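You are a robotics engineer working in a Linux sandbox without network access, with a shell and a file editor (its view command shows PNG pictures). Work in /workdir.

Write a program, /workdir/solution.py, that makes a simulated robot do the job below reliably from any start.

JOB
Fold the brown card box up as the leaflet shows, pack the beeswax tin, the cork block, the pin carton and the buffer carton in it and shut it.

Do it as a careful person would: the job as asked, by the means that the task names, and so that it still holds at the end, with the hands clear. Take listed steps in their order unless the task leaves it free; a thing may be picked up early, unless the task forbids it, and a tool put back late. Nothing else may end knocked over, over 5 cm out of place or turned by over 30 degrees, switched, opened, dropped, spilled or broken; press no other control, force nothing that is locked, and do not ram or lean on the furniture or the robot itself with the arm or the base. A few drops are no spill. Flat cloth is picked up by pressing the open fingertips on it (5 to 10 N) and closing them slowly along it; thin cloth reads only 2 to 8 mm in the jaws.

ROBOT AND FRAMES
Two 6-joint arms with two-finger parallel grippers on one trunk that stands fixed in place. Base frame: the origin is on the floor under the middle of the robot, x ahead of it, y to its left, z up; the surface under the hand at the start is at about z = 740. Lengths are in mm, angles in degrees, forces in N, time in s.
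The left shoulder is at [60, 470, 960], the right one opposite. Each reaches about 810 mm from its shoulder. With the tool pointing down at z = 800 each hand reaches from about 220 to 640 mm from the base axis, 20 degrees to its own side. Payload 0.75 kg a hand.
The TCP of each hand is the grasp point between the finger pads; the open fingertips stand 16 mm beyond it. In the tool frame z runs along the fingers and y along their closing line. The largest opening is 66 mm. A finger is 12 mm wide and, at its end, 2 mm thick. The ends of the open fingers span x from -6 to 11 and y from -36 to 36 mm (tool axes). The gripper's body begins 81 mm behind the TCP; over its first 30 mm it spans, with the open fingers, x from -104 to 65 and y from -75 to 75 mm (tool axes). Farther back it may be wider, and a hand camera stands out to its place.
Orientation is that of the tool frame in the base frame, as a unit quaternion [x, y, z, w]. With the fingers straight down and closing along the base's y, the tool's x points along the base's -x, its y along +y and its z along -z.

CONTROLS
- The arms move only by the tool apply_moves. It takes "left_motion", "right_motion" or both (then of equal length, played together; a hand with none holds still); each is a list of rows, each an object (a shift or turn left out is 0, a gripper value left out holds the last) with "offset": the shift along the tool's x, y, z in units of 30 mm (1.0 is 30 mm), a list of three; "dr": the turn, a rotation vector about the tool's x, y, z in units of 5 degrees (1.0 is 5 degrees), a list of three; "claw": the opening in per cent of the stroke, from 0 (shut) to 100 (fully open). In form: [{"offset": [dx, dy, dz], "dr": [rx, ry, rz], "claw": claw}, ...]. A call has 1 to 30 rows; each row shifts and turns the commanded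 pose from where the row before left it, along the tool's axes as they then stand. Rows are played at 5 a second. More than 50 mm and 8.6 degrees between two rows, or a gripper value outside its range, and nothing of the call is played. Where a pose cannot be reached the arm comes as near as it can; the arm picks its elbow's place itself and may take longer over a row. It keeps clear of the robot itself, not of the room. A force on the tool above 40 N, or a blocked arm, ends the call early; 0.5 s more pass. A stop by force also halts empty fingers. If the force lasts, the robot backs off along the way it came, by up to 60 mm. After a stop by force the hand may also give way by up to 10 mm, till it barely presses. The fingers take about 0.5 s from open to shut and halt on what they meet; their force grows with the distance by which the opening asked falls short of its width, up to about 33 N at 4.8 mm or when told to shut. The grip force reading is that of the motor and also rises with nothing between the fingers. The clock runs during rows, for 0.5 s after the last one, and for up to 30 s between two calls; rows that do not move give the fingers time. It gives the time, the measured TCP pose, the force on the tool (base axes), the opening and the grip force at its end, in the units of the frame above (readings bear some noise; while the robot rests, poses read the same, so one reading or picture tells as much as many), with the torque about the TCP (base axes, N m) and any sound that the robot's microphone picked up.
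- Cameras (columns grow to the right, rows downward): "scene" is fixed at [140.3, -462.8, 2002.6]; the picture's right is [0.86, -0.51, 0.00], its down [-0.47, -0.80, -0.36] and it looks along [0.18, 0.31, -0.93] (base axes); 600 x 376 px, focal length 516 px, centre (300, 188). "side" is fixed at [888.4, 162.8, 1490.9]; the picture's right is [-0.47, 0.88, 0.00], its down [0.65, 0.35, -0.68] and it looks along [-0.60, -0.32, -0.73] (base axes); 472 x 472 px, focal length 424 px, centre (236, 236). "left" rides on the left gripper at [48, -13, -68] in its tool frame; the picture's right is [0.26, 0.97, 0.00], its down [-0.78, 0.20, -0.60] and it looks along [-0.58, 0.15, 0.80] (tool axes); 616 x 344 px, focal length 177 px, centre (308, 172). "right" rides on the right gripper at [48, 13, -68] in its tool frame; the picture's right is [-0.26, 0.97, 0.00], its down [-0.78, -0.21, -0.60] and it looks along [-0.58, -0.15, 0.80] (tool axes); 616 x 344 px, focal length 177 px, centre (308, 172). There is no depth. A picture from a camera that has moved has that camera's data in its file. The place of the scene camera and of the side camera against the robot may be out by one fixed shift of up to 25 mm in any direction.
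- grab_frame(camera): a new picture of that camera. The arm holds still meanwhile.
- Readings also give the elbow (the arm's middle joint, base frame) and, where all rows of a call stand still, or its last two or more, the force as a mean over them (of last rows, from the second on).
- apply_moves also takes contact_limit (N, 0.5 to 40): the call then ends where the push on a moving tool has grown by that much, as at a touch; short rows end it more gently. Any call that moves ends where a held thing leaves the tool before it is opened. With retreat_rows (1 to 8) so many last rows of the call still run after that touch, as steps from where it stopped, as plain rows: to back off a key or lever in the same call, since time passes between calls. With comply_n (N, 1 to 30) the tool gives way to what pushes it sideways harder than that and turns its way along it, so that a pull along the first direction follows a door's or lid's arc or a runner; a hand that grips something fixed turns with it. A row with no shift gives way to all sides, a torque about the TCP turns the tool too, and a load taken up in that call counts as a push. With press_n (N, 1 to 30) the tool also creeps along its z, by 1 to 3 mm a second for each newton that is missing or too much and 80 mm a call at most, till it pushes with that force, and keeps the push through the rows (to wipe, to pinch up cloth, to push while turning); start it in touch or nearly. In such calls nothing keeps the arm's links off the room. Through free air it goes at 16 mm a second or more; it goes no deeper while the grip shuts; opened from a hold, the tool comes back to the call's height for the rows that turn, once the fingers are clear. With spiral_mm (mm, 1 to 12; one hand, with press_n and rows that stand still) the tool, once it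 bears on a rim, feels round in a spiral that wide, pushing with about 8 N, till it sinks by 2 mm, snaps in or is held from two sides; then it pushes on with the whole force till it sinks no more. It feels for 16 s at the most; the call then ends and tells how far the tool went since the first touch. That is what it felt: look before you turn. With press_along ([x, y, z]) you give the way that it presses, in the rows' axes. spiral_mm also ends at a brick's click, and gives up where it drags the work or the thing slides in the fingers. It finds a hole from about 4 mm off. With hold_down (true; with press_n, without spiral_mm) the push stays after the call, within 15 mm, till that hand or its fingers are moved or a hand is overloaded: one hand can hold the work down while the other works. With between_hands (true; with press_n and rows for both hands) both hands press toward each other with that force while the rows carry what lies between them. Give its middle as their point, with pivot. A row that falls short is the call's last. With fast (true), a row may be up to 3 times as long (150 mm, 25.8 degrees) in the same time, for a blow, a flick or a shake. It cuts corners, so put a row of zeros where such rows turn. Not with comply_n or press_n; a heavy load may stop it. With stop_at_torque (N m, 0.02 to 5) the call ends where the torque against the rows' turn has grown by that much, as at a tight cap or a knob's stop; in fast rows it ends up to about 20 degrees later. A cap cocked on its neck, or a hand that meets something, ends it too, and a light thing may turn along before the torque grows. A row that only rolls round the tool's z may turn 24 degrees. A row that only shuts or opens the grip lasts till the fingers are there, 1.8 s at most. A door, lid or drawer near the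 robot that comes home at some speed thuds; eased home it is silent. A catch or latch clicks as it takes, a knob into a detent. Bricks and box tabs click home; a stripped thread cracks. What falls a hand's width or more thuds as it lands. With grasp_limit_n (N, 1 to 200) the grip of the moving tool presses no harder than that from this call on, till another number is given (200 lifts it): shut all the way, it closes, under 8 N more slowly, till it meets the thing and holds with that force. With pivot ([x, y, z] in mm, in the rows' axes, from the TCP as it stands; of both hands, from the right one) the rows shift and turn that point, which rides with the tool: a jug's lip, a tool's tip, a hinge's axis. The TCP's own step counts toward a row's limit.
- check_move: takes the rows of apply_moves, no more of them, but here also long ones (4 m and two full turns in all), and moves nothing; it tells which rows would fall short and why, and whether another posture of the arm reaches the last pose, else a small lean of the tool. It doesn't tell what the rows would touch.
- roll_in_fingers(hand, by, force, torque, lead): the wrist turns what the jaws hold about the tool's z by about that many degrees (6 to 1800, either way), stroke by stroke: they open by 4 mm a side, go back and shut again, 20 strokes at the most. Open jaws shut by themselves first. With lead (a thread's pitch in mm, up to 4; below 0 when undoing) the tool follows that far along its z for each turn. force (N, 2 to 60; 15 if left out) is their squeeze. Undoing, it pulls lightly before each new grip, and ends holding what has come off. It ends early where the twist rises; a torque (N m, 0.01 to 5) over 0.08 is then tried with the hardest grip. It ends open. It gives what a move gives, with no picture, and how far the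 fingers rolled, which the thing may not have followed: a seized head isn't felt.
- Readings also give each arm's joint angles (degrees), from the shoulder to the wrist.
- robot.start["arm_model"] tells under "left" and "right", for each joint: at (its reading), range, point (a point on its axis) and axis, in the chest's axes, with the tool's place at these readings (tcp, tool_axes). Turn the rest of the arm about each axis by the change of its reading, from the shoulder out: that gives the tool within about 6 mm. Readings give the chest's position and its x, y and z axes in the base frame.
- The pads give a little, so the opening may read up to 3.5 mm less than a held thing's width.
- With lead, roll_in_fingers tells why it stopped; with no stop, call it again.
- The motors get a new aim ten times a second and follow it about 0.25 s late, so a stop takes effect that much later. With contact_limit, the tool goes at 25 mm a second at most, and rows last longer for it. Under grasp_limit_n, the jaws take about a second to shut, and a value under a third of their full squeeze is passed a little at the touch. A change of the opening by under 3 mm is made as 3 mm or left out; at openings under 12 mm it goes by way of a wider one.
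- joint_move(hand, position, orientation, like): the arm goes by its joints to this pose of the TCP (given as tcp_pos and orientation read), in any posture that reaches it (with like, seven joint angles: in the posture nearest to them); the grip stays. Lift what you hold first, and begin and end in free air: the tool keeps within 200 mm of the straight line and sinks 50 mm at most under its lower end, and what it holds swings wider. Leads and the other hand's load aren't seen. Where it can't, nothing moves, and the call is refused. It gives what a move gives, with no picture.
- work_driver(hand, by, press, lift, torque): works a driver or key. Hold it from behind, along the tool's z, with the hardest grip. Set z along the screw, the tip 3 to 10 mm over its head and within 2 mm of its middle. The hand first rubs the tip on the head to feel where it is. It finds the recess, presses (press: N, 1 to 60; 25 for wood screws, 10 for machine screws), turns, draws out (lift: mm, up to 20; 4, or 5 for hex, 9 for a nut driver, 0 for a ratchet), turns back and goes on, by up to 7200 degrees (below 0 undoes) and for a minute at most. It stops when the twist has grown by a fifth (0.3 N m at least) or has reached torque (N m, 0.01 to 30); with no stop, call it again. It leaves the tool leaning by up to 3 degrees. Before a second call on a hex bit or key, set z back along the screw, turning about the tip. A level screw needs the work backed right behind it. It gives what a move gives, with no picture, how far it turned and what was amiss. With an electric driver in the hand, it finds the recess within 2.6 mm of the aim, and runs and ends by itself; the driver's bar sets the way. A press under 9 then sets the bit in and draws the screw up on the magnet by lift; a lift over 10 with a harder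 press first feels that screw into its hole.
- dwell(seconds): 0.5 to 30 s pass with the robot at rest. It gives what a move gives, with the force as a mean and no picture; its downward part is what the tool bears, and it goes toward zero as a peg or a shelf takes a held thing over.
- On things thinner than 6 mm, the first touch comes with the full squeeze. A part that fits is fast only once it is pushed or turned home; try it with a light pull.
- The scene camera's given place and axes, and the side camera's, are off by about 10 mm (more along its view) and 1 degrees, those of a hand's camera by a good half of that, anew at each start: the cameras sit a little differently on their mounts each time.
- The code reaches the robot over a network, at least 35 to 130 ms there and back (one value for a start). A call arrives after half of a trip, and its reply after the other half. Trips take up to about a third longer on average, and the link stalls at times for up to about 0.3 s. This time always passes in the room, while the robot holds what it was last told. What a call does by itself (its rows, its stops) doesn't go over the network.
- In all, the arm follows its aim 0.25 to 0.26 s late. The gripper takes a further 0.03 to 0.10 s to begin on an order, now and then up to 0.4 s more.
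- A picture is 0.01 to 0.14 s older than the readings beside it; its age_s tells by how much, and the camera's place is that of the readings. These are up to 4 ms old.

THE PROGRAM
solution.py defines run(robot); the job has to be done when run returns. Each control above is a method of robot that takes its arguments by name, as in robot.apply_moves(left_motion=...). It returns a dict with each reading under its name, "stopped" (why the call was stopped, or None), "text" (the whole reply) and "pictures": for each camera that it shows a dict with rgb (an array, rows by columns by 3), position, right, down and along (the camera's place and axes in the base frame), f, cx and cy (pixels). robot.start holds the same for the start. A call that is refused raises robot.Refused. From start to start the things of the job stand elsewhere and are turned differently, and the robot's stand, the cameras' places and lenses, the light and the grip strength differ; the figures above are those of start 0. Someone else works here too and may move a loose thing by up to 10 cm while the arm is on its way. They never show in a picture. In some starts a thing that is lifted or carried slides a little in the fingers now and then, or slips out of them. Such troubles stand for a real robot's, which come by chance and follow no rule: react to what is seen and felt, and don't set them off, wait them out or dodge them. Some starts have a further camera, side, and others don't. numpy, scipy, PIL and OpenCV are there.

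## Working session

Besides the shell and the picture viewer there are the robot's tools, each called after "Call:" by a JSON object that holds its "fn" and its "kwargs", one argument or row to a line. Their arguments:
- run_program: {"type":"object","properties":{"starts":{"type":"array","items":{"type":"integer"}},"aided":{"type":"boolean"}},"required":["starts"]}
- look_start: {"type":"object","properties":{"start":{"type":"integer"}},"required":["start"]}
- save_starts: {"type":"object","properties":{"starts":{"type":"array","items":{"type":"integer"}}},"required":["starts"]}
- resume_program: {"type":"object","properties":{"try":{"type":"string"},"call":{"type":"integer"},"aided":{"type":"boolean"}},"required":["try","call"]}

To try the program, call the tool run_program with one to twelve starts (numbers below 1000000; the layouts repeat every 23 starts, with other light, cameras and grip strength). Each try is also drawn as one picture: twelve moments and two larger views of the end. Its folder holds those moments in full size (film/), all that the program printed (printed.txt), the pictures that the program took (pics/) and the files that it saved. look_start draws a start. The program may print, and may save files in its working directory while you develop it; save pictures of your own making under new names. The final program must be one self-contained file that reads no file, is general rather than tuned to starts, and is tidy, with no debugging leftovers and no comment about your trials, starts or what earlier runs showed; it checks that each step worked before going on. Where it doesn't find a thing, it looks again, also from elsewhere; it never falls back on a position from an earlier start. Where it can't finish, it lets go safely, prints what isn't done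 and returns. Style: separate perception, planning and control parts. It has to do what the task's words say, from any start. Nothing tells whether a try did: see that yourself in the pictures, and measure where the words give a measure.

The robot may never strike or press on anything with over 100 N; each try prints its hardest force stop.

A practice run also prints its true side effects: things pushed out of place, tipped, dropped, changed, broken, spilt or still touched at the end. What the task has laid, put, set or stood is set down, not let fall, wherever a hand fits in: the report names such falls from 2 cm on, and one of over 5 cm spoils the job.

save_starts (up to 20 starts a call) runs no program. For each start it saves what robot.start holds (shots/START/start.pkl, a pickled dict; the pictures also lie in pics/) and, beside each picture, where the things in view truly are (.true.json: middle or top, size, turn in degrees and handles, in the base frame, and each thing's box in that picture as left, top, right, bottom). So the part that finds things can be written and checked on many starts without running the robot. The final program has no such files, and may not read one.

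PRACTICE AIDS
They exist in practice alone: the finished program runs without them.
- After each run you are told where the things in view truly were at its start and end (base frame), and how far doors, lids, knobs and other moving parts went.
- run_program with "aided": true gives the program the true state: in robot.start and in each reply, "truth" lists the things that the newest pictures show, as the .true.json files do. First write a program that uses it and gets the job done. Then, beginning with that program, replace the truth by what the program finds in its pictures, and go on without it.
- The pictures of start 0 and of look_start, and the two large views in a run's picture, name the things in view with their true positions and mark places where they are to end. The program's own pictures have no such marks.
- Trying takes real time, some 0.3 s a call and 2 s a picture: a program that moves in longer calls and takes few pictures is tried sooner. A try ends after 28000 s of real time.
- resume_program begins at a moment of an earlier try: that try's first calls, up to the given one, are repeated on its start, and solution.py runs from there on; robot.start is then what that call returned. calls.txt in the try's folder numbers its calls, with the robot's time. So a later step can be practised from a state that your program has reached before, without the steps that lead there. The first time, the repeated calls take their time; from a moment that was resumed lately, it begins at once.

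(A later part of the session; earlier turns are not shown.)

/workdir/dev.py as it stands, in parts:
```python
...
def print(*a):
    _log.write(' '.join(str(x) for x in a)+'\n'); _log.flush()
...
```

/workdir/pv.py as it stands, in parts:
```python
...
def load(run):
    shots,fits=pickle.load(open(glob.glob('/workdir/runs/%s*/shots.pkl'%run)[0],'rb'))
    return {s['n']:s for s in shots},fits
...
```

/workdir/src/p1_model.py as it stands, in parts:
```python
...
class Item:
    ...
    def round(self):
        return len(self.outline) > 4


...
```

```bash
cd /workdir && cat src/p1_model.py dv.py R; cp solution.py sol_089.py
```

```text
from p0_base import *

# ----------------------------------------------------------------------------
# The box. Its frame lies on the table under the middle of the base, with X
# toward the lid, Y to the left and Z up.
# ----------------------------------------------------------------------------

TABLE = 740.0
CARD = 3.0


@dataclass
class Panel:
    parent: str
    hinge: np.ndarray       # a point on its crease
    out: np.ndarray         # from the crease toward the free edge, when flat
    outline: np.ndarray

    def __post_init__(self):
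        self.axis = np.cross(self.out, EZ)


def make_panels():
    panels = {}

    def add(name, parent, hinge, out, outline):
        panels[name] = Panel(parent, vec(*hinge, CARD / 2), out, np.array(outline, float))

    def strip(x0, y0, x1, y1):
        return [(x0, -y0), (x1, -y1), (x1, y1), (x0, y0)]

    add("base", "", (0, 0), EX, strip(-61.5, 106.5, 61.5, 106.5))
    add("front wall", "base", (-61.5, 0), -EX, strip(-61.5, 106.5, -104.6, 106.5))
    add("wall top", "front wall", (-104.6, 0), -EX, strip(-104.6, 104, -111.1, 104))
    add("inner wall", "wall top", (-111.1, 0), -EX, strip(-111.1, 103.5, -150.5, 100))
    add("back wall", "base", (61.5, 0), EX, strip(61.5, 105.5, 104.7, 105.5))
    add("lid", "back wall", (104.7, 0), EX, strip(104.7, 102, 217.5, 102))
    add("flap", "lid", (217.5, 0), EX, strip(217.5, 96, 252.5, 85.5))
    for hand, s in SIGN.items():
        side, flip = hand + " side", vec(1, s)
        add(side, "base", (0, s * 106.5), s * EY, flip * [
            (-58.3, 106.5), (58.3, 106.5), (58.3, 149.7), (-58.3, 149.7)])
        add(hand + " front ear", side, (-58.3, s * 128), -EX, flip * [
            (-58.3, 109.5), (-58.3, 147.6), (-94, 147.6), (-112.5, 138), (-112.5, 109.5)])
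        add(hand + " back ear", side, (58.3, s * 128), EX, flip * [
            (58.3, 110), (58.3, 147.6), (90, 147.6), (109, 137.5), (109, 110)])
        add(hand + " wing", "lid", (160, s * 102), s * EY, flip * [
            (110, 102), (119, 117.5), (150, 137), (198, 137), (211, 102)])
    return panels


def make_lines():
    """Cut edges (panel, ends, outward normal) and creases (ends) of the flat blank."""
    creases = {}
    for name, panel in PANELS.items():
        ends = panel.outline[np.abs((panel.outline - panel.hinge[:2]) @ panel.out[:2]) < 0.1]
        if panel.parent:
            creases[name] = np.insert(ends, 2, CARD / 2, axis=1)
    cuts = []
    for name, panel in PANELS.items():
        joined = [creases[n] for n in creases if name in (n, PANELS[n].parent)]
        slots = [np.array([(x, s * y) for x, y in SLOT]) for s in (1, -1) if name == "base"]
        for outline in [panel.outline] + slots:
            for start, end in zip(outline, np.roll(outline, -1, 0)):
                outward = unit((end - start)[::-1] * [1, -1])
                outward *= np.sign(outward @ (start - outline.mean(0))) * (1 if outline is panel.outline else -1)
                if not any(np.abs((ends[:, :2] - start) @ outward).max() < 0.1 for ends in joined):
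                    cuts.append((name, start, end, outward))
    return cuts, creases


PANELS = make_panels()
SLOT = [(-57.5, 40), (-52.5, 40), (-52.5, 76), (-57.5, 76)]
CUTS, CREASES = make_lines()
LATCHED = {"front wall": 89.5, "wall top": 83, "inner wall": 96, "left side": 89, "right side": 89,
           "left front ear": 89.5, "right front ear": 89.5}      # once the inner wall's tabs are home


def beyond(name):
    """A panel and all that hang on it."""
    return [name] + [n for child, panel in PANELS.items() if panel.parent == name for n in beyond(child)]


def panel_frames(angles):
    """Turn and shift that carry each panel from the flat blank to its folded place."""
    frames = {"": (np.eye(3), np.zeros(3))}
    for name, panel in PANELS.items():
        rot, shift = frames[panel.parent]
        fold = turn(panel.axis, angles.get(name, 0.0))
        frames[name] = rot @ fold, shift + rot @ (panel.hinge - fold @ panel.hinge)
    return frames


@dataclass
class Box:
    """Where the box is and how far each crease is folded. The root panel lies on the table."""
    origin: np.ndarray
    heading: float
    angles: dict = field(default_factory=lambda: dict.fromkeys(CREASES, 0.0))
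    root: str = "base"

    @property
    def rot(self):
        return turn(EZ, self.heading)

    def at(self, *point):
        return self.origin + self.rot @ np.ravel(point)

    def frames(self):
        frames = panel_frames(self.angles)
        rot = self.rot @ frames[self.root][0].T
        shift = self.origin - rot @ frames[self.root][1]
        return {name: (rot @ frames[name][0], rot @ frames[name][1] + shift) for name in PANELS}


# ----------------------------------------------------------------------------
# The goods and the arms
# ----------------------------------------------------------------------------

BOARD = 9.0         # thickness of the boards that the goods lie on
ITEM_HEIGHT = 18.0
TIP = 16.0          # fingertips beyond the TCP
STROKE = 66.0       # largest opening
JOINTS = [0, 1, 3, 4, 5, 6]
BODY = np.array([(x, s * y, z) for x, y, z in ((37, 77, -87), (-37, 77, -87), (65, 25, -86), (-105, 22, -103))
                 for s in (1, -1)])                 # the gripper's low corners, from between the fingertips
STAND_EDGE = vec(180, 0, 850)                       # the top front edge of the robot's stand


def rectangle(length, width):
    return np.array([(-1, -1), (1, -1), (1, 1), (-1, 1)]) * vec(length, width) / 2


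def circle(diameter):
    return np.array([(cosd(a), sind(a)) for a in range(0, 360, 20)]) * diameter / 2


@dataclass
class Item:
    hand: str
    colour: str
    width: float            # between the fingers
    outline: np.ndarray
    label: np.ndarray = None

    @property
    def round(self):
        return len(self.outline) > 4


ITEMS = {"beeswax tin": Item("left", "yellow", 51, circle(51), circle(47.5)),
         "cork block": Item("left", "brown", 36, rectangle(56, 36)),
         "pin carton": Item("right", "blue", 36, rectangle(56, 36), rectangle(49.5, 24.5)),
         "buffer carton": Item("right", "green", 36, rectangle(56, 36), rectangle(49.5, 24.5))}


class Chain:
    """Kinematics of one arm, up to the middle between the fingertips."""

    def __init__(self, model, chest):
        self.rest = np.radians(np.array(model["at"])[JOINTS])
        self.limits = np.radians(np.array(model["range"])[JOINTS])
        self.points = np.array(model["point"])[JOINTS] + chest
        self.axes = np.array([unit(a) for a in np.array(model["axis"])[JOINTS]])
        self.tool = Rotation.from_matrix(np.array(model["tool_axes"]).T).as_matrix()
        self.tip = np.array(model["tcp"]) + chest + TIP * self.tool[:, 2]

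    def forward(self, q):
        """Tip, tool axes and Jacobian at the joint angles q."""
        rot, shift = np.eye(3), np.zeros(3)
        points, axes = np.zeros((6, 3)), np.zeros((6, 3))
        for i in range(6):
            points[i], axes[i] = rot @ self.points[i] + shift, rot @ self.axes[i]
            rot = rot @ spin(self.axes[i] * (q[i] - self.rest[i]))
            shift = points[i] - rot @ self.points[i]
        tip = rot @ self.tip + shift
        return tip, rot @ self.tool, np.vstack([np.cross(axes, tip - points).T, axes.T])

    def inverse(self, tip, rot, q):
        """Joint angles near q for a pose, and by how much they miss it."""
        weight = vec(1, 1, 1, 200, 200, 200)
        for _ in range(60):
            at, axes, jac = self.forward(q)
            miss = weight * np.r_[tip - at, rotvec_of(rot @ axes.T)]
            if np.linalg.norm(miss) < 0.02:
                break
            jac = jac * weight[:, None]
            step = np.linalg.solve(jac.T @ jac + 25 * np.eye(6), jac.T @ miss)
            q = np.clip(q + step / max(1, np.abs(step).max() / 0.3), *self.limits.T)
        return q, np.linalg.norm(miss)

    def posture(self, tip, rot):
        """Joint angles for a pose with the elbow up and the wrist unflipped, and by how much they miss it."""
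        q = self.rest * [1, 1, 1, 1, 1, 0]
        q[0] = self.bearing(tip)
        swing = self.forward(q)[1].T @ rot
        q[5] = np.arctan2(swing[1, 0] - swing[0, 1], swing[0, 0] + swing[1, 1]) * np.sign(self.axes[5] @ self.tool[:, 2])
        tries = (self.inverse(tip, rot, q + [0, 0, 0, 0, 0, turns]) for turns in (0, -np.sign(q[5]) * np.pi))
        first = next(tries)
        return first if first[1] < 1 else min(first, *tries, key=lambda found: found[1])

    def bearing(self, tip):
        """The angle of the first joint at which the arm points at a place."""
        now, wanted = (np.arctan2(*(point - self.points[0])[1::-1]) for point in (self.tip, tip))
        return self.rest[0] + (wanted - now) * np.sign(self.axes[0][2])
"""development harness: logs every call"""
import sys,pickle,os,inspect,glob,traceback,time
sys.path.insert(0,'/workdir/src')
from p8_job import *
np.set_printoptions(precision=1,suppress=True,linewidth=200)
SHORT={'left side':'LS','right side':'RS','left front ear':'LFE','right front ear':'RFE','left back ear':'LBE','right back ear':'RBE','front wall':'FW','wall top':'WT','inner wall':'IW','back wall':'BW','lid':'LID','flap':'FLAP','left wing':'LW','right wing':'RW'}
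TN={n:'brown card box '+n.replace(' wing',' lid wing').replace('flap','lid flap') for n in CREASES}
_log=open('log.txt','w')
def log(*a):
    _log.write(' '.join(str(x) for x in a)+'\n'); _log.flush()
def f(v,n=0): return '('+','.join('%.*f'%(n,x) for x in v).replace('-0,','0,')+')'
def trueplace(T):
    b=T.get('brown card box')
    if not b: return None
    if b['tilt']>20 and TN['back wall'] in T:
        t=T[TN['back wall']]; y=-unit(vec(*t['axis'][:2],0)); x=np.cross(y,EZ); return vec(*(vec(*t['pivot'][:2])-61.5*x[:2]),np.degrees(np.arctan2(x[1],x[0])))
    return vec(*b['centre'][:2],wrap(b['yaw']+90,180))
class Spy:
    def __init__(s,robot,n0=0):
        s.r=robot; s.start=dict(robot.start); s.Refused=robot.Refused; s.n=n0; s.T={}; s.job=None; s.old={}; s.npic=0
        if 'arm_model' not in s.start: s.start['arm_model']=pickle.load(open('/workdir/shots/0/start.pkl','rb'))['arm_model']
        s.upd(s.start)
    def upd(s,r): s.T.update({t['name']:t for t in r.get('truth',[])})
    def state(s):
        new={}; b=s.T.get('brown card box')
        if b: new['box']='%.0f,%.0f,%.0f'%tuple(trueplace(s.T))+('/t%g'%b['tilt'] if b['tilt'] else '')
        for k,v in SHORT.items():
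            if TN[k] in s.T: new[v]=round(s.T[TN[k]]['now'])
        for k in ITEMS:
            if k in s.T: t=s.T[k]; new[k.split()[0]]='%g,%g,%g/y%g'%(*t['centre'],t['yaw'])+('/t%g'%t['tilt'] if t['tilt'] else '')
        ch={k:v for k,v in new.items() if (abs(s.old.get(k,0)-v)>1 if isinstance(v,int) else s.old.get(k)!=v)}
        s.old.update(ch); return ' '.join('%s=%s'%kv for kv in ch.items())
    def __getattr__(s,name):
        fn=getattr(s.r,name)
        def call(**kw):
            fr=[x for x in inspect.stack(0) if re.search('p[4-8]_',x.filename)]; tag='%s:%d'%(fr[0].function[:9],fr[0].lineno) if fr else ''
            try: r=fn(**kw)
            except s.Refused as e: log('REFUSED',tag,str(e)[:150]); raise
            s.n+=1; s.upd(r); o='#%d %s'%(s.n,tag)
            open('text.txt','a').write('#%d %s\n'%(s.n,r['text']))
            if name=='grab_frame': o+=' pic '+kw['camera']
            else:
                pl=s.job.eyes.place; B=turn(EZ,-pl[2]); c=vec(pl[0],pl[1],740)
                for h in HANDS:
                    if h+'_motion' in kw or kw.get('hand')==h:
                        a=copy.copy(s.job.rig[h]); a.read(r)
                        o+=' %s%s e%s P%s%s'%(h[0].upper(),f(B@(a.tip-c),1),f(B@(a.tip-a.goal.tip),1),f(B@a.push),'' if a.gap>64.5 or a.gap<.5 else ' w%.1f'%a.gap)
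                o+=' '+' '.join(l for l in r['text'].split('\n') if l and not l.startswith(('left_','right_','left joints','right joints','time','chest','stops so','stopped')))[:200]
            log(o,'|',s.state(),(r['stopped'] or '')[:160])
            return r
        return call
def develop(robot,resume=None,upto=None,extra=None):
    """resume=(run folder prefix, call number)"""
    spy=Spy(robot,resume[1] if resume else 0); job=Job(spy); spy.job=job; snaps={}; first=0; fits=[]
    if resume:
        first,arms,eyes,rest,T=pickle.loads(pickle.load(open(glob.glob('/workdir/runs/%s*/snap.pkl'%resume[0])[0],'rb'))[resume[1]])
        job.rig.arms=arms; vars(job.eyes).update(eyes); job.packer.stowed=rest.pop('stowed',{}); vars(job).update(rest); spy.T={**T,**spy.T}; job.rig.take(robot.start)
    accept=Lookout.accept; shot=Rig.shot; shots=[]
    def shot2(self,camera):
        x=shot(self,camera); g=x.given; shots.append(dict(n=spy.n,cam=camera,q=x.q,T=dict(spy.T),pic=dict(rgb=g.rgb,position=g.position,right=g.axes[:,0],down=g.axes[:,1],along=g.axes[:,2],f=g.f,cx=g.centre[0]+.5,cy=g.centre[1]+.5))); return x
    def accept2(self,fit):
        accept(self,fit); b=self.belief; tp=trueplace(spy.T)
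        log('  '+{'glance':'gl','survey':'FIT'}.get(sys._getframe(1).f_code.co_name,'fit')+' %.0f %.2f %.0f'%(fit.worth,*fit.match.support()),b.root,f(b['box']),'' if tp is None else 'off'+f(b['box']-tp,1),' '.join('%s=%.0f(%+.0f)'%(v,b[k][0],b[k][0]-spy.T.get(TN[k],{}).get('now',0)) for k,v in SHORT.items() if (abs(b[k][0])>4 or abs(spy.T.get(TN[k],{}).get('now',0))>4) and not (b.latched and k in LATCHED) and not set(ITEMS)&set(fit.match.parts)),
            ' '.join('%s %.2f/%.0f %s'%(k.split()[0],*fit.match.support([k]),f(b[k]-np.r_[spy.T[k]['centre'][:2],b[k][2]-wrap(b[k][2]-spy.T[k]['yaw'],180),spy.T[k]['centre'][2]+9],1)) for k in ITEMS if k in fit.match.parts and k in spy.T))
        fits.append((spy.n,b.shifted()))
    import p8_job; p8_job.print=lambda *a:log('  PRINT',*[str(x)[:150] for x in a])
    Lookout.accept=accept2; Rig.shot=shot2; t0=time.time()
    try:
        for i,step in enumerate(job.steps()):
            if i<first: continue
            snaps[spy.n]=pickle.dumps((i,job.rig.arms,{k:v for k,v in vars(job.eyes).items() if k!='rig'},{k:v for k,v in vars(job).items() if k not in('rig','eyes') and not isinstance(v,Worker)}|{'stowed':job.packer.stowed},spy.T))
            log('==',i,step.name,'@',spy.n,'t=%.0f real=%.0f'%(job.rig.reading['time'],time.time()-t0),f(job.site) if i==1 else '')
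            if upto is not None and i>=upto: break
            job.attempt(step)
        else: log('== DONE @',spy.n)
        if extra: extra(job)
    except Failed as e: log('== FAILED',e)
    except Exception: log('== CRASH',traceback.format_exc())
    finally: pickle.dump(snaps,open('snap.pkl','wb')); pickle.dump((shots,fits),open('shots.pkl','wb'))
#!/bin/bash
# R 'args of develop' : write the dev stub
printf "import sys; sys.path.insert(0,'/workdir')\nfrom dv import *\n$2\ndef run(robot): develop(robot,$1)\n" > /workdir/solution.py
```

```bash
cd /workdir && ./R ""
```

```text
(no output)
```

Call:
{"fn": "run_program", "kwargs": {
  "starts": [44,45],
  "aided": true
}}

```text
start 44: the program ran to its end; ended at 1323 s after 517 calls; force stops 0; side effects: none; picture: runs/090_start44/film.png
truly, at the start (base frame, mm): brown card box middle [281.0, -66.0, 741.0], turned -70.0 degrees; beeswax tin middle [384.0, 229.0, 758.0], turned -87.0 degrees; brown card box inside top [283.0, -65.0, 743.0], turned -70.0 degrees; cork block middle [301.0, 225.0, 758.0], turned -79.0 degrees; pin carton middle [313.0, -396.0, 758.0], turned -172.0 degrees; buffer carton middle [295.0, -315.0, 758.0], turned -161.0 degrees; brown card box left back ear middle [316.0, 83.0, 741.0], turned to 0.0 degrees (shut 90.0, open 0.0); brown card box left lid wing middle [396.0, 101.0, 741.0], turned to 0.0 degrees (shut 90.0, open 0.0); brown card box back wall middle [360.0, -37.0, 741.0], turned to -0.0 degrees (shut 90.0, open 0.0); brown card box lid middle [433.0, -11.0, 741.0], turned to -0.0 degrees (shut 90.0, open 0.0); brown card box left side middle [238.0, 55.0, 741.0], turned to 0.0 degrees (shut 90.0, open 0.0); brown card box lid flap middle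 [502.0, 14.0, 741.0], turned to 0.0 degrees (shut 90.0, open 0.0); finish goods board middle [336.0, 227.0, 744.0], turned -87.0 degrees; brown card box right side middle [325.0, -186.0, 741.0], turned to 0.0 degrees (shut 90.0, open 0.0); brown card box right back ear middle [402.0, -158.0, 741.0], turned to 0.0 degrees (shut 90.0, open 0.0); brown card box left front ear middle [158.0, 26.0, 741.0], turned to -0.0 degrees (shut 90.0, open 0.0)
truly, at the end (base frame, mm): brown card box middle [354.0, -42.0, 741.0], turned -86.0 degrees; beeswax tin middle [351.0, 25.0, 752.0], turned -137.0 degrees; cork block middle [338.0, -33.0, 752.0], turned -89.0 degrees; pin carton middle [390.0, -47.0, 752.0], turned -86.0 degrees; buffer carton middle [349.0, -110.0, 752.0], turned -87.0 degrees; brown card box right lid wing middle [365.0, -142.0, 766.0], turned to 95.1 degrees (shut 90.0, open 0.0); brown card box right side middle [361.0, -148.0, 763.0], turned to 89.7 degrees (shut 90.0, open 0.0); brown card box left lid wing middle [352.0, 58.0, 766.0], turned to 99.0 degrees (shut 90.0, open 0.0); brown card box left side middle [347.0, 64.0, 763.0], turned to 89.7 degrees (shut 90.0, open 0.0); brown card box left back ear middle [407.0, 44.0, 763.0], turned to 89.3 degrees (shut 90.0, open 0.0); brown card box right front ear middle [301.0, -125.0, 763.0], turned to 89.5 degrees (shut 90.0, open 0.0); brown card box lid middle [361.0, -41.0, 782.0], turned to 95.4 degrees (shut 90.0, open 0.0); brown card box wall top middle [295.0, -46.0, 785.0], turned to 84.3 degrees (shut 90.0, open 0.0); brown card box back wall middle [416.0, -38.0, 763.0], turned to 87.3 degrees (shut 90.0, open 0.0); finish goods board middle [336.0, 227.0, 744.0], turned -87.0 degrees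; brown card box inner wall middle [299.0, -46.0, 764.0], turned to 94.7 degrees (shut 90.0, open 0.0)
truly, parts that move: brown card box left back ear turns from 90 (shut) to 0 (open) degrees: 0 at the start, -30.4 to 146 on the way, 89.3 at the end; brown card box left lid wing turns from 90 (shut) to 0 (open) degrees: 0 at the start, 0 to 165.8 on the way, 99 at the end; brown card box back wall turns from 90 (shut) to 0 (open) degrees: -0 at the start, -0.2 to 91.8 on the way, 87.3 at the end; brown card box lid turns from 90 (shut) to 0 (open) degrees: -0 at the start, -0.7 to 95.5 on the way, 95.4 at the end; brown card box left side turns from 90 (shut) to 0 (open) degrees: 0 at the start, 0 to 147 on the way, 89.7 at the end; brown card box lid flap turns from 90 (shut) to 0 (open) degrees: 0 at the start, 0 to 111 on the way, 84.1 at the end; brown card box right side turns from 90 (shut) to 0 (open) degrees: 0 at the start, 0 to 150.5 on the way, 89.7 at the end; brown card box right back ear turns from 90 (shut) to 0 (open) degrees: 0 at the start, -45.1 to 146.7 on the way, 89.3 at the end

start 45: the program ran to its end; ended at 1205 s after 450 calls; force stops 0; side effects: none; picture: runs/090_start45/film.png
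truly, at the start (base frame, mm): brown card box middle [354.0, 11.0, 741.0], turned -119.0 degrees; beeswax tin middle [325.0, 327.0, 758.0], turned 152.0 degrees; brown card box inside top [355.0, 10.0, 743.0], turned -119.0 degrees; cork block middle [364.0, 400.0, 758.0], turned 160.0 degrees; pin carton middle [386.0, -266.0, 758.0], turned -96.0 degrees; buffer carton middle [303.0, -265.0, 758.0], turned -85.0 degrees; brown card box right side middle [291.0, -101.0, 741.0], turned to 0.0 degrees (shut 90.0, open 0.0); brown card box right front ear middle [217.0, -59.0, 741.0], turned to -0.0 degrees (shut 90.0, open 0.0); brown card box left front ear middle [342.0, 164.0, 741.0], turned to -0.0 degrees (shut 90.0, open 0.0); brown card box right back ear middle [363.0, -141.0, 741.0], turned to 0.0 degrees (shut 90.0, open 0.0); brown card box front wall middle [281.0, 51.0, 741.0], turned to -0.0 degrees (shut 90.0, open 0.0); brown card box left side middle [416.0, 123.0, 741.0], turned to 0.0 degrees (shut 90.0, open 0.0); brown card box wall top middle [259.0, 64.0, 741.0], turned to -0.0 degrees (shut 90.0, open 0.0); brown card box inner wall middle [238.0, 76.0, 741.0], turned to -0.0 degrees (shut 90.0, open 0.0); brown card box back wall middle [426.0, -30.0, 741.0], turned to -0.0 degrees (shut 90.0, open 0.0); brown card box right lid wing middle [439.0, -172.0, 741.0], turned to 0.0 degrees (shut 90.0, open 0.0)
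truly, at the end (base frame, mm): brown card box middle [350.0, -25.0, 741.0], turned -87.0 degrees; beeswax tin middle [348.0, 40.0, 752.0], turned 92.0 degrees; brown card box inside top [351.0, -25.0, 743.0], turned -87.0 degrees; cork block middle [334.0, -20.0, 752.0], turned 90.0 degrees; pin carton middle [386.0, -32.0, 752.0], turned -88.0 degrees; buffer carton middle [340.0, -90.0, 752.0], turned -88.0 degrees; brown card box right lid wing middle [360.0, -125.0, 766.0], turned to 97.4 degrees (shut 90.0, open 0.0); brown card box right side middle [355.0, -132.0, 763.0], turned to 89.7 degrees (shut 90.0, open 0.0); brown card box left lid wing middle [350.0, 75.0, 766.0], turned to 97.6 degrees (shut 90.0, open 0.0); brown card box left side middle [345.0, 81.0, 763.0], turned to 89.7 degrees (shut 90.0, open 0.0); brown card box right back ear middle [412.0, -105.0, 763.0], turned to 89.3 degrees (shut 90.0, open 0.0); brown card box left back ear middle [404.0, 60.0, 763.0], turned to 89.3 degrees (shut 90.0, open 0.0); brown card box right front ear middle [295.0, -108.0, 763.0], turned to 89.5 degrees (shut 90.0, open 0.0); brown card box left front ear middle [288.0, 51.0, 763.0], turned to 89.5 degrees (shut 90.0, open 0.0); brown card box lid middle [357.0, -25.0, 782.0], turned to 95.4 degrees (shut 90.0, open 0.0); spare goods board middle [338.0, -265.0, 744.0], turned -91.0 degrees
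truly, parts that move: brown card box right side turns from 90 (shut) to 0 (open) degrees: 0 at the start, 0 to 147.2 on the way, 89.7 at the end; brown card box right front ear turns from 90 (shut) to 0 (open) degrees: -0 at the start, -31.2 to 146.5 on the way, 89.5 at the end; brown card box left front ear turns from 90 (shut) to 0 (open) degrees: -0 at the start, -32 to 146.2 on the way, 89.5 at the end; brown card box right back ear turns from 90 (shut) to 0 (open) degrees: 0 at the start, -31.2 to 141.9 on the way, 89.3 at the end; brown card box front wall turns from 90 (shut) to 0 (open) degrees: -0 at the start, -0 to 90.7 on the way, 89.4 at the end; brown card box left side turns from 90 (shut) to 0 (open) degrees: 0 at the start, 0 to 147.4 on the way, 89.7 at the end; brown card box wall top turns from 90 (shut) to 0 (open) degrees: -0 at the start, -0 to 98.2 on the way, 82.9 at the end; brown card box inner wall turns from 90 (shut) to 0 (open) degrees: -0 at the start, -0 to 116.4 on the way, 96.1 at the end
```

```bash
cd /workdir && ls runs/089_start44 runs/089_start45; tail -75 runs/089_start44/calls.txt | cut -c1-220; ./S 090 "==\|PRINT" 160 | awk '/pack|shut|PRINT|####|DONE/'
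```

```text
runs/089_start44:
calls.txt
film
film.png
pics
printed.txt
solution.py

runs/089_start45:
calls.txt
film
film.png
pics
printed.txt
solution.py
391 1087.7 s grab_frame
392 1087.8 s grab_frame
393 1091.6 s apply_moves
394 1091.7 s grab_frame
395 1094.8 s apply_moves
396 1094.8 s grab_frame
397 1097.5 s apply_moves
398 1099.7 s apply_moves
399 1101.2 s apply_moves
400 1102.4 s apply_moves
401 1103.8 s apply_moves
402 1104.8 s apply_moves
403 1106.7 s apply_moves
404 1107.8 s apply_moves
405 1114.5 s apply_moves
406 1115.3 s joint_move
407 1116.1 s joint_move
408 1116.2 s grab_frame
409 1116.3 s grab_frame
410 1120.4 s apply_moves
411 1120.5 s grab_frame
412 1123.9 s apply_moves
413 1124.0 s grab_frame
414 1126.6 s apply_moves
415 1129.0 s apply_moves
416 1130.8 s apply_moves
417 1131.7 s apply_moves
418 1133.1 s apply_moves
419 1134.1 s apply_moves
420 1136.1 s apply_moves
421 1137.2 s apply_moves
422 1143.5 s apply_moves
423 1144.3 s joint_move
424 1145.1 s joint_move
425 1145.2 s grab_frame
426 1145.3 s grab_frame
427 1149.2 s apply_moves
428 1149.2 s grab_frame
429 1152.5 s apply_moves
430 1152.6 s grab_frame
431 1155.2 s apply_moves
432 1157.5 s apply_moves
433 1159.1 s apply_moves
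434 1160.1 s apply_moves
435 1161.5 s apply_moves
436 1162.5 s apply_moves
437 1164.4 s apply_moves
438 1165.5 s apply_moves
439 1172.1 s apply_moves
440 1173.0 s apply_moves
441 1173.8 s joint_move
442 1174.6 s joint_move
443 1174.7 s grab_frame
444 1174.8 s grab_frame
445 1178.8 s apply_moves
446 1178.8 s grab_frame
447 1182.2 s apply_moves
448 1182.3 s grab_frame
449 1185.0 s apply_moves
450 1187.2 s apply_moves
451 1189.1 s apply_moves
452 1190.3 s apply_moves
453 1191.8 s apply_moves
454 1192.8 s apply_moves
455 1195.0 s apply_moves
456 1197.1 s apply_moves
457 1200.6 s apply_moves
458 1201.4 s joint_move
459 1202.2 s joint_move
460 1202.3 s grab_frame
461 1202.4 s grab_frame
462 1204.0 s apply_moves
463 1205.0 s apply_moves
464 1206.4 s apply_moves
465 1207.4 s apply_moves
##### 090_start44
== 16 pack the beeswax tin @ 307 t=942 real=702 
== 17 pack the cork block @ 336 t=989 real=736 
== 18 pack the pin carton @ 356 t=1023 real=758 
  PRINT Interrupted: a pose was out of reach
  PRINT Interrupted: a pose was out of reach
  PRINT Interrupted: a pose was out of reach
  PRINT Interrupted: a pose was out of reach
  PRINT Interrupted: a pose was out of reach
== 19 pack the buffer carton @ 461 t=1195 real=880 
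== 20 shut the lid @ 480 t=1228 real=906 
== DONE @ 517
##### 090_start45
== 16 pack the beeswax tin @ 329 t=969 real=713 
== 17 pack the cork block @ 358 t=1017 real=746 
== 18 pack the pin carton @ 377 t=1048 real=769 
== 19 pack the buffer carton @ 395 t=1080 real=793 
== 20 shut the lid @ 413 t=1110 real=817 
== DONE @ 450
```

```bash
cd /workdir && ./LL 090_start44 356 382 250; grep -A12 "^#36[5-9] " runs/090_start44/text.txt | grep -i "reach" | head; ./LL 090_start44 440 462 250
```

```text
(no output)
```

```bash
cd /workdir && cat LL; ls runs/090_start44; awk '/^== 18/,/^== 19/' runs/090_start44/log.txt | cut -c1-260 | head -32
```

```text
#!/bin/bash
./L $1 $2 $3 | grep -v "^  gl\|approach:\|hold_down:45" | cut -c1-${4:-170}
calls.txt
film
film.png
log.txt
pics
printed.txt
shots.pkl
snap.pkl
solution.py
text.txt
== 18 pack the pin carton @ 356 t=1023 real=758 
#357 locate:228 R(-15.6,-250.2,221.0) e(-0.8,-0.8,1.0) P(-3,-1,0) w64.3  |  
#358 spot:210 pic right |  
  fit 13 0.78 25 base (344,-41,0) off(-0.7,-0.7,0.1)  pin 0.78/25 (-0.3,-1.4,-0.1,-0.1)
#359 close_in:76 R(-41.2,-356.0,46.0) e(0.1,1.9,1.0) P(0,-1,-0) w64.3  |  
#360 spot:210 pic right |  
  fit 9 0.58 29 base (344,-41,0) off(-0.7,-0.6,0.1)  pin 0.58/29 (2.4,0.5,0.3,-1.8)
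#361 pick_up:88 R(-24.3,-352.9,13.8) e(3.4,1.6,0.7) P(1,1,-0) w64.3  |  
#362 take_hold:55 R(-23.0,-352.0,14.5) e(4.7,2.6,1.3) P(-1,0,-1) w35.0  | pin=313,-394,758/y-171 
#363 carry:98 R(-23.6,-352.4,26.4) e(4.2,2.1,-24.6) P(-2,-1,1) w35.0 right hand out of reach, approached as far as the arm can: row 2 (row 2: the arm can't take that pose from this posture; short by 8.0 mm and 1.0 degrees) | pin=313,-394,770/y-171 
  PRINT Interrupted: a pose was out of reach
#364 get_clear:74 R(-27.9,-354.6,14.4) e(-0.2,-0.1,1.3) P(0,2,-2) w35.0  | pin=308,-396,758/y-173 
#365 let_go:65 L(21.1,145.6,179.1) e(-0.7,1.0,2.2) P(-3,4,0)  | pin=309,-396,758/y-172 
#366 lift:33 L(21.1,145.8,179.2) e(-0.7,1.1,2.3) P(-3,3,0)  | pin=308,-396,758/y-172 
#367 let_go:65 R(-45.9,-357.5,65.6) e(0.6,-0.3,0.8) P(-2,0,2) w49.0  |  
#368 lift:33 R(-46.6,-359.1,151.7) e(-0.1,-1.9,1.7) P(1,-1,3) w49.0  |  
#369 hover:106 L(21.5,138.3,178.9) e(1.2,-1.6,3.9) P(2,-2,-1) R(24.0,-146.3,173.7) e(4.3,-6.3,-1.3) P(2,2,-0) w64.3  |  
#370 hover:110 L(21.3,138.6,178.8) e(1.0,-1.3,3.8) P(0,-1,1)  |  
#371 hover:110 R(21.1,-141.5,175.1) e(1.5,-1.4,0.1) P(-1,-1,1) w64.3  |  
#372 hand_shot:113 pic left |  
#373 hand_shot:113 pic right |  
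  FIT 150 0.77 290 base (344,-41,0) off(-0.7,-0.9,0.1) LBE=88(+1) RBE=88(+1) BW=43(+1) FLAP=59(-2) LW=99(-0) RW=97(+1) 
#374 locate:228 R(-68.3,-351.0,171.0) e(0.1,1.1,1.0) P(-2,-1,-0) w64.3  |  
#375 spot:210 pic right |  
  fit 12 0.77 23 base (344,-41,0) off(-0.6,-0.9,0.1)  pin 0.77/23 (-1.1,-1.1,-0.0,-0.1)
#376 close_in:76 R(-46.9,-357.4,45.5) e(-0.0,0.0,0.5) P(0,-1,-1) w64.3  |  
#377 spot:210 pic right |  
  fit 11 0.64 29 base (344,-41,0) off(-0.6,-0.9,0.1)  pin 0.64/29 (3.0,0.0,0.2,-1.8)
#378 pick_up:88 R(-28.7,-353.2,14.0) e(3.3,1.6,0.8) P(1,0,-1) w64.3  |  
#379 take_hold:55 R(-26.2,-352.5,14.5) e(5.9,2.3,1.3) P(0,1,-2) w35.0  | pin=308,-395,758/y-171 
#380 carry:98 R(-26.5,-352.8,25.9) e(5.5,1.9,-25.1) P(-1,-1,2) w35.0 right hand out of reach, approached as far as the arm can: row 2 (row 2: the arm can't take that pose from this posture; short by 9.0 mm and 0.0 degrees) | pin=308,-396,769/y-171 
  PRINT Interrupted: a pose was out of reach
```

```bash
cd /workdir && grep -A22 "^#36[23] " runs/090_start44/text.txt | grep "^#\|right" | cut -c1-260; python3 -c "
import pickle,numpy as np
s=pickle.load(open('shots/0/start.pkl','rb'))
for k,v in s['arm_model']['right'].items(): print(k,np.round(v,1).tolist() if not isinstance(v,str) else v)
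"
```

```text
#362 time: 1036.1
right_tcp_pos: [318.6, -388.4, 770.1]
right_orientation: [-0.052, 0.982, 0.025, 0.179]
right_wrist_force: [0.6, -0.4, 0.6]
right_mean force: [0.31, -0.47, 0.5]
right_moment: [0.04, 0.14, -0.01]
right_grip_width: 35.0
right_grasp_force: 17.3
right_joint angles: [19.9, 10.7, 0.0, 152.5, -139.4, 4.8, 152.7]
right_elbow: [166.8, -431.1, 1243.9]
right joints allow a turn about the tool's z of: [30.0, -150.0]
#363 time: 1038.0
right_tcp_pos: [318.3, -388.9, 782.2]
right_orientation: [-0.055, 0.982, 0.025, 0.181]
right_wrist_force: [2.1, 0.8, -1.0]
right_moment: [-0.09, -0.06, -0.03]
right_grip_width: 35.0
right_grasp_force: 17.8
right_joint angles: [19.7, 7.1, 0.0, 152.8, -102.9, 3.1, 115.5]
right_elbow: [149.8, -437.9, 1250.0]
right hand out of reach, approached as far as the arm can: row 2 (row 2: the arm can't take that pose from this posture; short by 8.0 mm and 1.0 degrees)
right joints allow a turn about the tool's z of: [80.0, -290.0]
#364 time: 1039.0
at [29.2, 8.2, 0.0, 97.5, -0.1, 75.1, 29.0]
range [[-175.0, 175.0], [-104.0, 70.0], [0.0, 0.0], [2.0, 178.0], [-175.0, 175.0], [-105.0, 126.0], [-175.0, 175.0]]
point [[60.0, -470.0, -48.1], [60.0, -470.0, 0.0], [60.0, -470.0, 0.0], [148.6, -420.5, 288.5], [316.6, -326.4, 234.6], [400.7, -279.4, 207.6], [399.5, -280.3, 102.9]]
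axis [[0.0, 0.0, 1.0], [-0.5, 0.9, 0.0], [0.0, 0.0, 0.0], [-0.5, 0.9, 0.0], [0.8, 0.5, -0.3], [-0.5, 0.9, -0.0], [-0.0, -0.0, -1.0]]Traceback (most recent call last):
  File "<string>", line 4, in <module>
    for k,v in s['arm_model']['right'].items(): print(k,np.round(v,1).tolist() if not isinstance(v,str) else v)
                                                        ~~~~~~~~^^^^^
    return _wrapfunc(a, 'round', decimals=decimals, out=out)
    return _wrapit(obj, method, *args, **kwds)
    result = getattr(arr, method)(*args, **kwds)
numpy._core._exceptions._UFuncOutputCastingError: Cannot cast ufunc 'multiply' output from dtype('float64') to dtype('bool') with casting rule 'same_kind'
```

```bash
cd /workdir && tail -48 runs/089_start45/calls.txt | tr '\n' ';' | sed 's/apply_moves/am/g; s/grab_frame/gf/g'; cat > solution.py <<'E'
def run(robot):
    T={}
    for c in ('left','right','scene'):
        T.update({t['name']:t for t in robot.grab_frame(camera=c)['truth']})
    for n,t in T.items():
        if 'wing' in n or 'carton' in n or n.endswith('box') or 'back wall' in n: print(n,t['centre'],t.get('now'),t.get('yaw'))
E
```

```text
413 1115.5 s am;414 1117.1 s am;415 1117.1 s gf;416 1118.5 s am;417 1119.7 s am;418 1119.8 s gf;419 1119.9 s gf;420 1126.0 s am;421 1126.0 s gf;422 1126.1 s gf;423 1127.2 s am;424 1128.4 s am;425 1130.4 s am;426 1131.4 s am;427 1137.2 s am;428 1139.9 s am;429 1141.3 s am;430 1144.3 s am;431 1149.3 s am;432 1149.4 s gf;433 1149.5 s gf;434 1151.0 s am;435 1151.8 s am;436 1152.6 s am;437 1153.4 s am;438 1154.3 s am;439 1157.6 s am;440 1159.6 s am;441 1160.5 s am;442 1164.8 s am;443 1167.6 s am;444 1169.2 s am;445 1169.3 s gf;446 1169.4 s gf;447 1171.5 s am;448 1172.5 s am;449 1173.5 s am;450 1174.5 s am;451 1175.7 s am;452 1176.7 s am;453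 1177.7 s am;454 1178.7 s am;455 1209.2 s dwell;456 1210.7 s am;457 1212.6 s am;458 1219.1 s am;459 1219.2 s gf;460 1219.3 s gf;
```

Call:
{"fn": "resume_program", "kwargs": {
  "try": "089_start45",
  "call": 419,
  "aided": true
}}

```text
start 45: the program ran to its end; ended at 1120 s after 3 calls; force stops 0; side effects: none; picture: runs/091_start45/film.png
truly, at the start (base frame, mm): brown card box middle [354.0, 11.0, 741.0], turned -119.0 degrees; beeswax tin middle [325.0, 327.0, 758.0], turned 152.0 degrees; brown card box inside top [355.0, 10.0, 743.0], turned -119.0 degrees; cork block middle [364.0, 400.0, 758.0], turned 160.0 degrees; pin carton middle [386.0, -266.0, 758.0], turned -96.0 degrees; buffer carton middle [303.0, -265.0, 758.0], turned -85.0 degrees; brown card box right side middle [291.0, -101.0, 741.0], turned to 0.0 degrees (shut 90.0, open 0.0); brown card box right front ear middle [217.0, -59.0, 741.0], turned to -0.0 degrees (shut 90.0, open 0.0); brown card box left front ear middle [342.0, 164.0, 741.0], turned to -0.0 degrees (shut 90.0, open 0.0); brown card box right back ear middle [363.0, -141.0, 741.0], turned to 0.0 degrees (shut 90.0, open 0.0); brown card box front wall middle [281.0, 51.0, 741.0], turned to -0.0 degrees (shut 90.0, open 0.0); brown card box left side middle [416.0, 123.0, 741.0], turned to 0.0 degrees (shut 90.0, open 0.0); brown card box wall top middle [259.0, 64.0, 741.0], turned to -0.0 degrees (shut 90.0, open 0.0); brown card box inner wall middle [238.0, 76.0, 741.0], turned to -0.0 degrees (shut 90.0, open 0.0); brown card box back wall middle [426.0, -30.0, 741.0], turned to -0.0 degrees (shut 90.0, open 0.0); brown card box right lid wing middle [439.0, -172.0, 741.0],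 turned to 0.0 degrees (shut 90.0, open 0.0)
truly, at the end (base frame, mm): brown card box middle [343.0, -25.0, 741.0], turned -89.0 degrees; beeswax tin middle [345.0, 42.0, 752.0], turned 90.0 degrees; brown card box inside top [344.0, -25.0, 743.0], turned -89.0 degrees; cork block middle [325.0, -16.0, 752.0], turned 89.0 degrees; pin carton middle [378.0, -32.0, 752.0], turned -89.0 degrees; buffer carton middle [333.0, -101.0, 752.0], turned -89.0 degrees; brown card box left lid wing middle [469.0, 77.0, 821.0], turned to 98.8 degrees (shut 90.0, open 0.0); brown card box right lid wing middle [472.0, -123.0, 821.0], turned to 96.5 degrees (shut 90.0, open 0.0); brown card box left side middle [341.0, 82.0, 763.0], turned to 88.5 degrees (shut 90.0, open 0.0); brown card box right side middle [344.0, -132.0, 763.0], turned to 88.5 degrees (shut 90.0, open 0.0); brown card box left back ear middle [401.0, 59.0, 764.0], turned to 88.0 degrees (shut 90.0, open 0.0); brown card box right back ear middle [403.0, -107.0, 764.0], turned to 86.4 degrees (shut 90.0, open 0.0); brown card box left front ear middle [283.0, 55.0, 764.0], turned to 89.9 degrees (shut 90.0, open 0.0); brown card box right front ear middle [285.0, -105.0, 764.0], turned to 89.9 degrees (shut 90.0, open 0.0); spare goods board middle [338.0, -265.0, 744.0], turned -91.0 degrees; brown card box wall top middle [284.0, -25.0, 785.0], turned to 81.2 degrees (shut 90.0, open 0.0)
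truly, parts that move: brown card box right side turns from 90 (shut) to 0 (open) degrees: 0 at the start, 0 to 148.6 on the way, 88.5 at the end; brown card box right front ear turns from 90 (shut) to 0 (open) degrees: -0 at the start, -37.5 to 146.7 on the way, 89.9 at the end; brown card box left front ear turns from 90 (shut) to 0 (open) degrees: -0 at the start, -43 to 145.9 on the way, 89.9 at the end; brown card box right back ear turns from 90 (shut) to 0 (open) degrees: 0 at the start, -37.4 to 144.8 on the way, 86.4 at the end; brown card box front wall turns from 90 (shut) to 0 (open) degrees: -0 at the start, -0 to 90.7 on the way, 89.4 at the end; brown card box left side turns from 90 (shut) to 0 (open) degrees: 0 at the start, 0 to 150 on the way, 88.5 at the end; brown card box wall top turns from 90 (shut) to 0 (open) degrees: -0 at the start, -0 to 98.4 on the way, 81.2 at the end; brown card box inner wall turns from 90 (shut) to 0 (open) degrees: -0 at the start, -0 to 111.5 on the way, 97.7 at the end
brown card box [343.0, -25.0, 741.0] None -89.0
pin carton [378.0, -32.0, 752.0] None -89.0
buffer carton [333.0, -101.0, 752.0] None -89.0
brown card box left lid wing [469.0, 77.0, 821.0] 98.8 None
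brown card box right lid wing [472.0, -123.0, 821.0] 96.5 None
```

```bash
cd /workdir && for r in runs/08[78]_* runs/090_*; do echo -n "$r: "; awk '/^== 12/,/^== 14/' $r/log.txt | grep -o "| .*" | grep -o " [LR]W=[0-9-]*" | tr -d '\n' | sed 's/ LW=/ /g; s/ RW=/ r/g' | cut -c1-170; echo; done; for r in runs/08[78]_* runs/090_*; do echo -n "$r: "; awk '/^== 19/,/^== 20/' $r/log.txt | grep FIT | tail -1 | grep -o "LW.*" ; done
```

```text
runs/087_start23:  9 24 37 14 160 166 100 98 95 93

runs/087_start27:  9 27 44 18 158 164 98 r17 r74 r42 r158 r162 r97

runs/087_start28:  9 21 39 15 158 164 98 r16 r48 r40 r159 r164 r98

runs/087_start29:  8 29 47 22 161 165 99 r18 r69 r38 r157 r161 r96

runs/087_start30:  14 64 34 158 164 98 r12 r46 r33 r158 r166 r100

runs/087_start31:  13 29 60 38 161 167 100 98 r12 r47 r37 r159 r164 r99

runs/087_start32:  11 28 38 14 158 165 99 r13 r36 r32 r158 r163 r98

runs/087_start33:  14 59 36 157 163 98 r12 r29 r85 r41 r161 r166 r100

runs/088_start23:  11 26 38 14 167 172 104 r10 r32 r79 r38 r165 r169 r102

runs/088_start29:  16 38 14 158 163 98 r17 r56 r35 r157 r162 r97

runs/088_start31:  11 32 38 164 169 101 r15 r38 r28 r161 r166 r100

runs/088_start33:  14 58 35 159 164 99 r13 r35 r20 r160 r163 r98

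runs/088_start34:  11 43 36 158 163 98 r10 r53 r37 r158 r164 r99

runs/088_start35:  8 16 29 9 47 36 162 169 101 r19 r77 r36 r157 r161 r97

runs/088_start36:  12 27 55 33 154 160 96 r17 r40 r20 r161 r166 r100

runs/088_start37:  25 42 17 159 166 99 r15 r37 r16 r159 r164 r99

runs/090_start44:  12 41 33 160 166 100 r16 r86 r41 r154 r160 r96

runs/090_start45:  11 29 90 44 159 164 99 r14 r49 r37 r159 r164 r98

runs/087_start23: runs/087_start27: LW=91(-1) RW=90(+1) 
runs/087_start28: LW=87(+0) RW=87(+1) 
runs/087_start29: LW=87(+1) RW=87(+0) 
runs/087_start30: LW=88(-0) RW=88(+1) 
runs/087_start31: runs/087_start32: LW=87(+0) RW=87(+1) 
runs/087_start33: LW=87(+1) RW=88(+2) 
runs/088_start23: LW=103(-1) RW=103(+2) 
runs/088_start29: LW=98(+1) RW=98(+1) 
runs/088_start31: LW=101(+0) RW=102(+2) 
runs/088_start33: LW=98(-1) RW=99(+1) 
runs/088_start34: LW=97(-1) RW=100(+1) 
runs/088_start35: LW=101(-1) RW=98(+1) 
runs/088_start36: LW=95(-1) RW=101(+1) 
runs/088_start37: LW=98(-1) RW=99(+1) 
runs/090_start44: LW=99(-1) RW=97(+1) 
runs/090_start45: LW=98(-1) RW=99(+1) 
```

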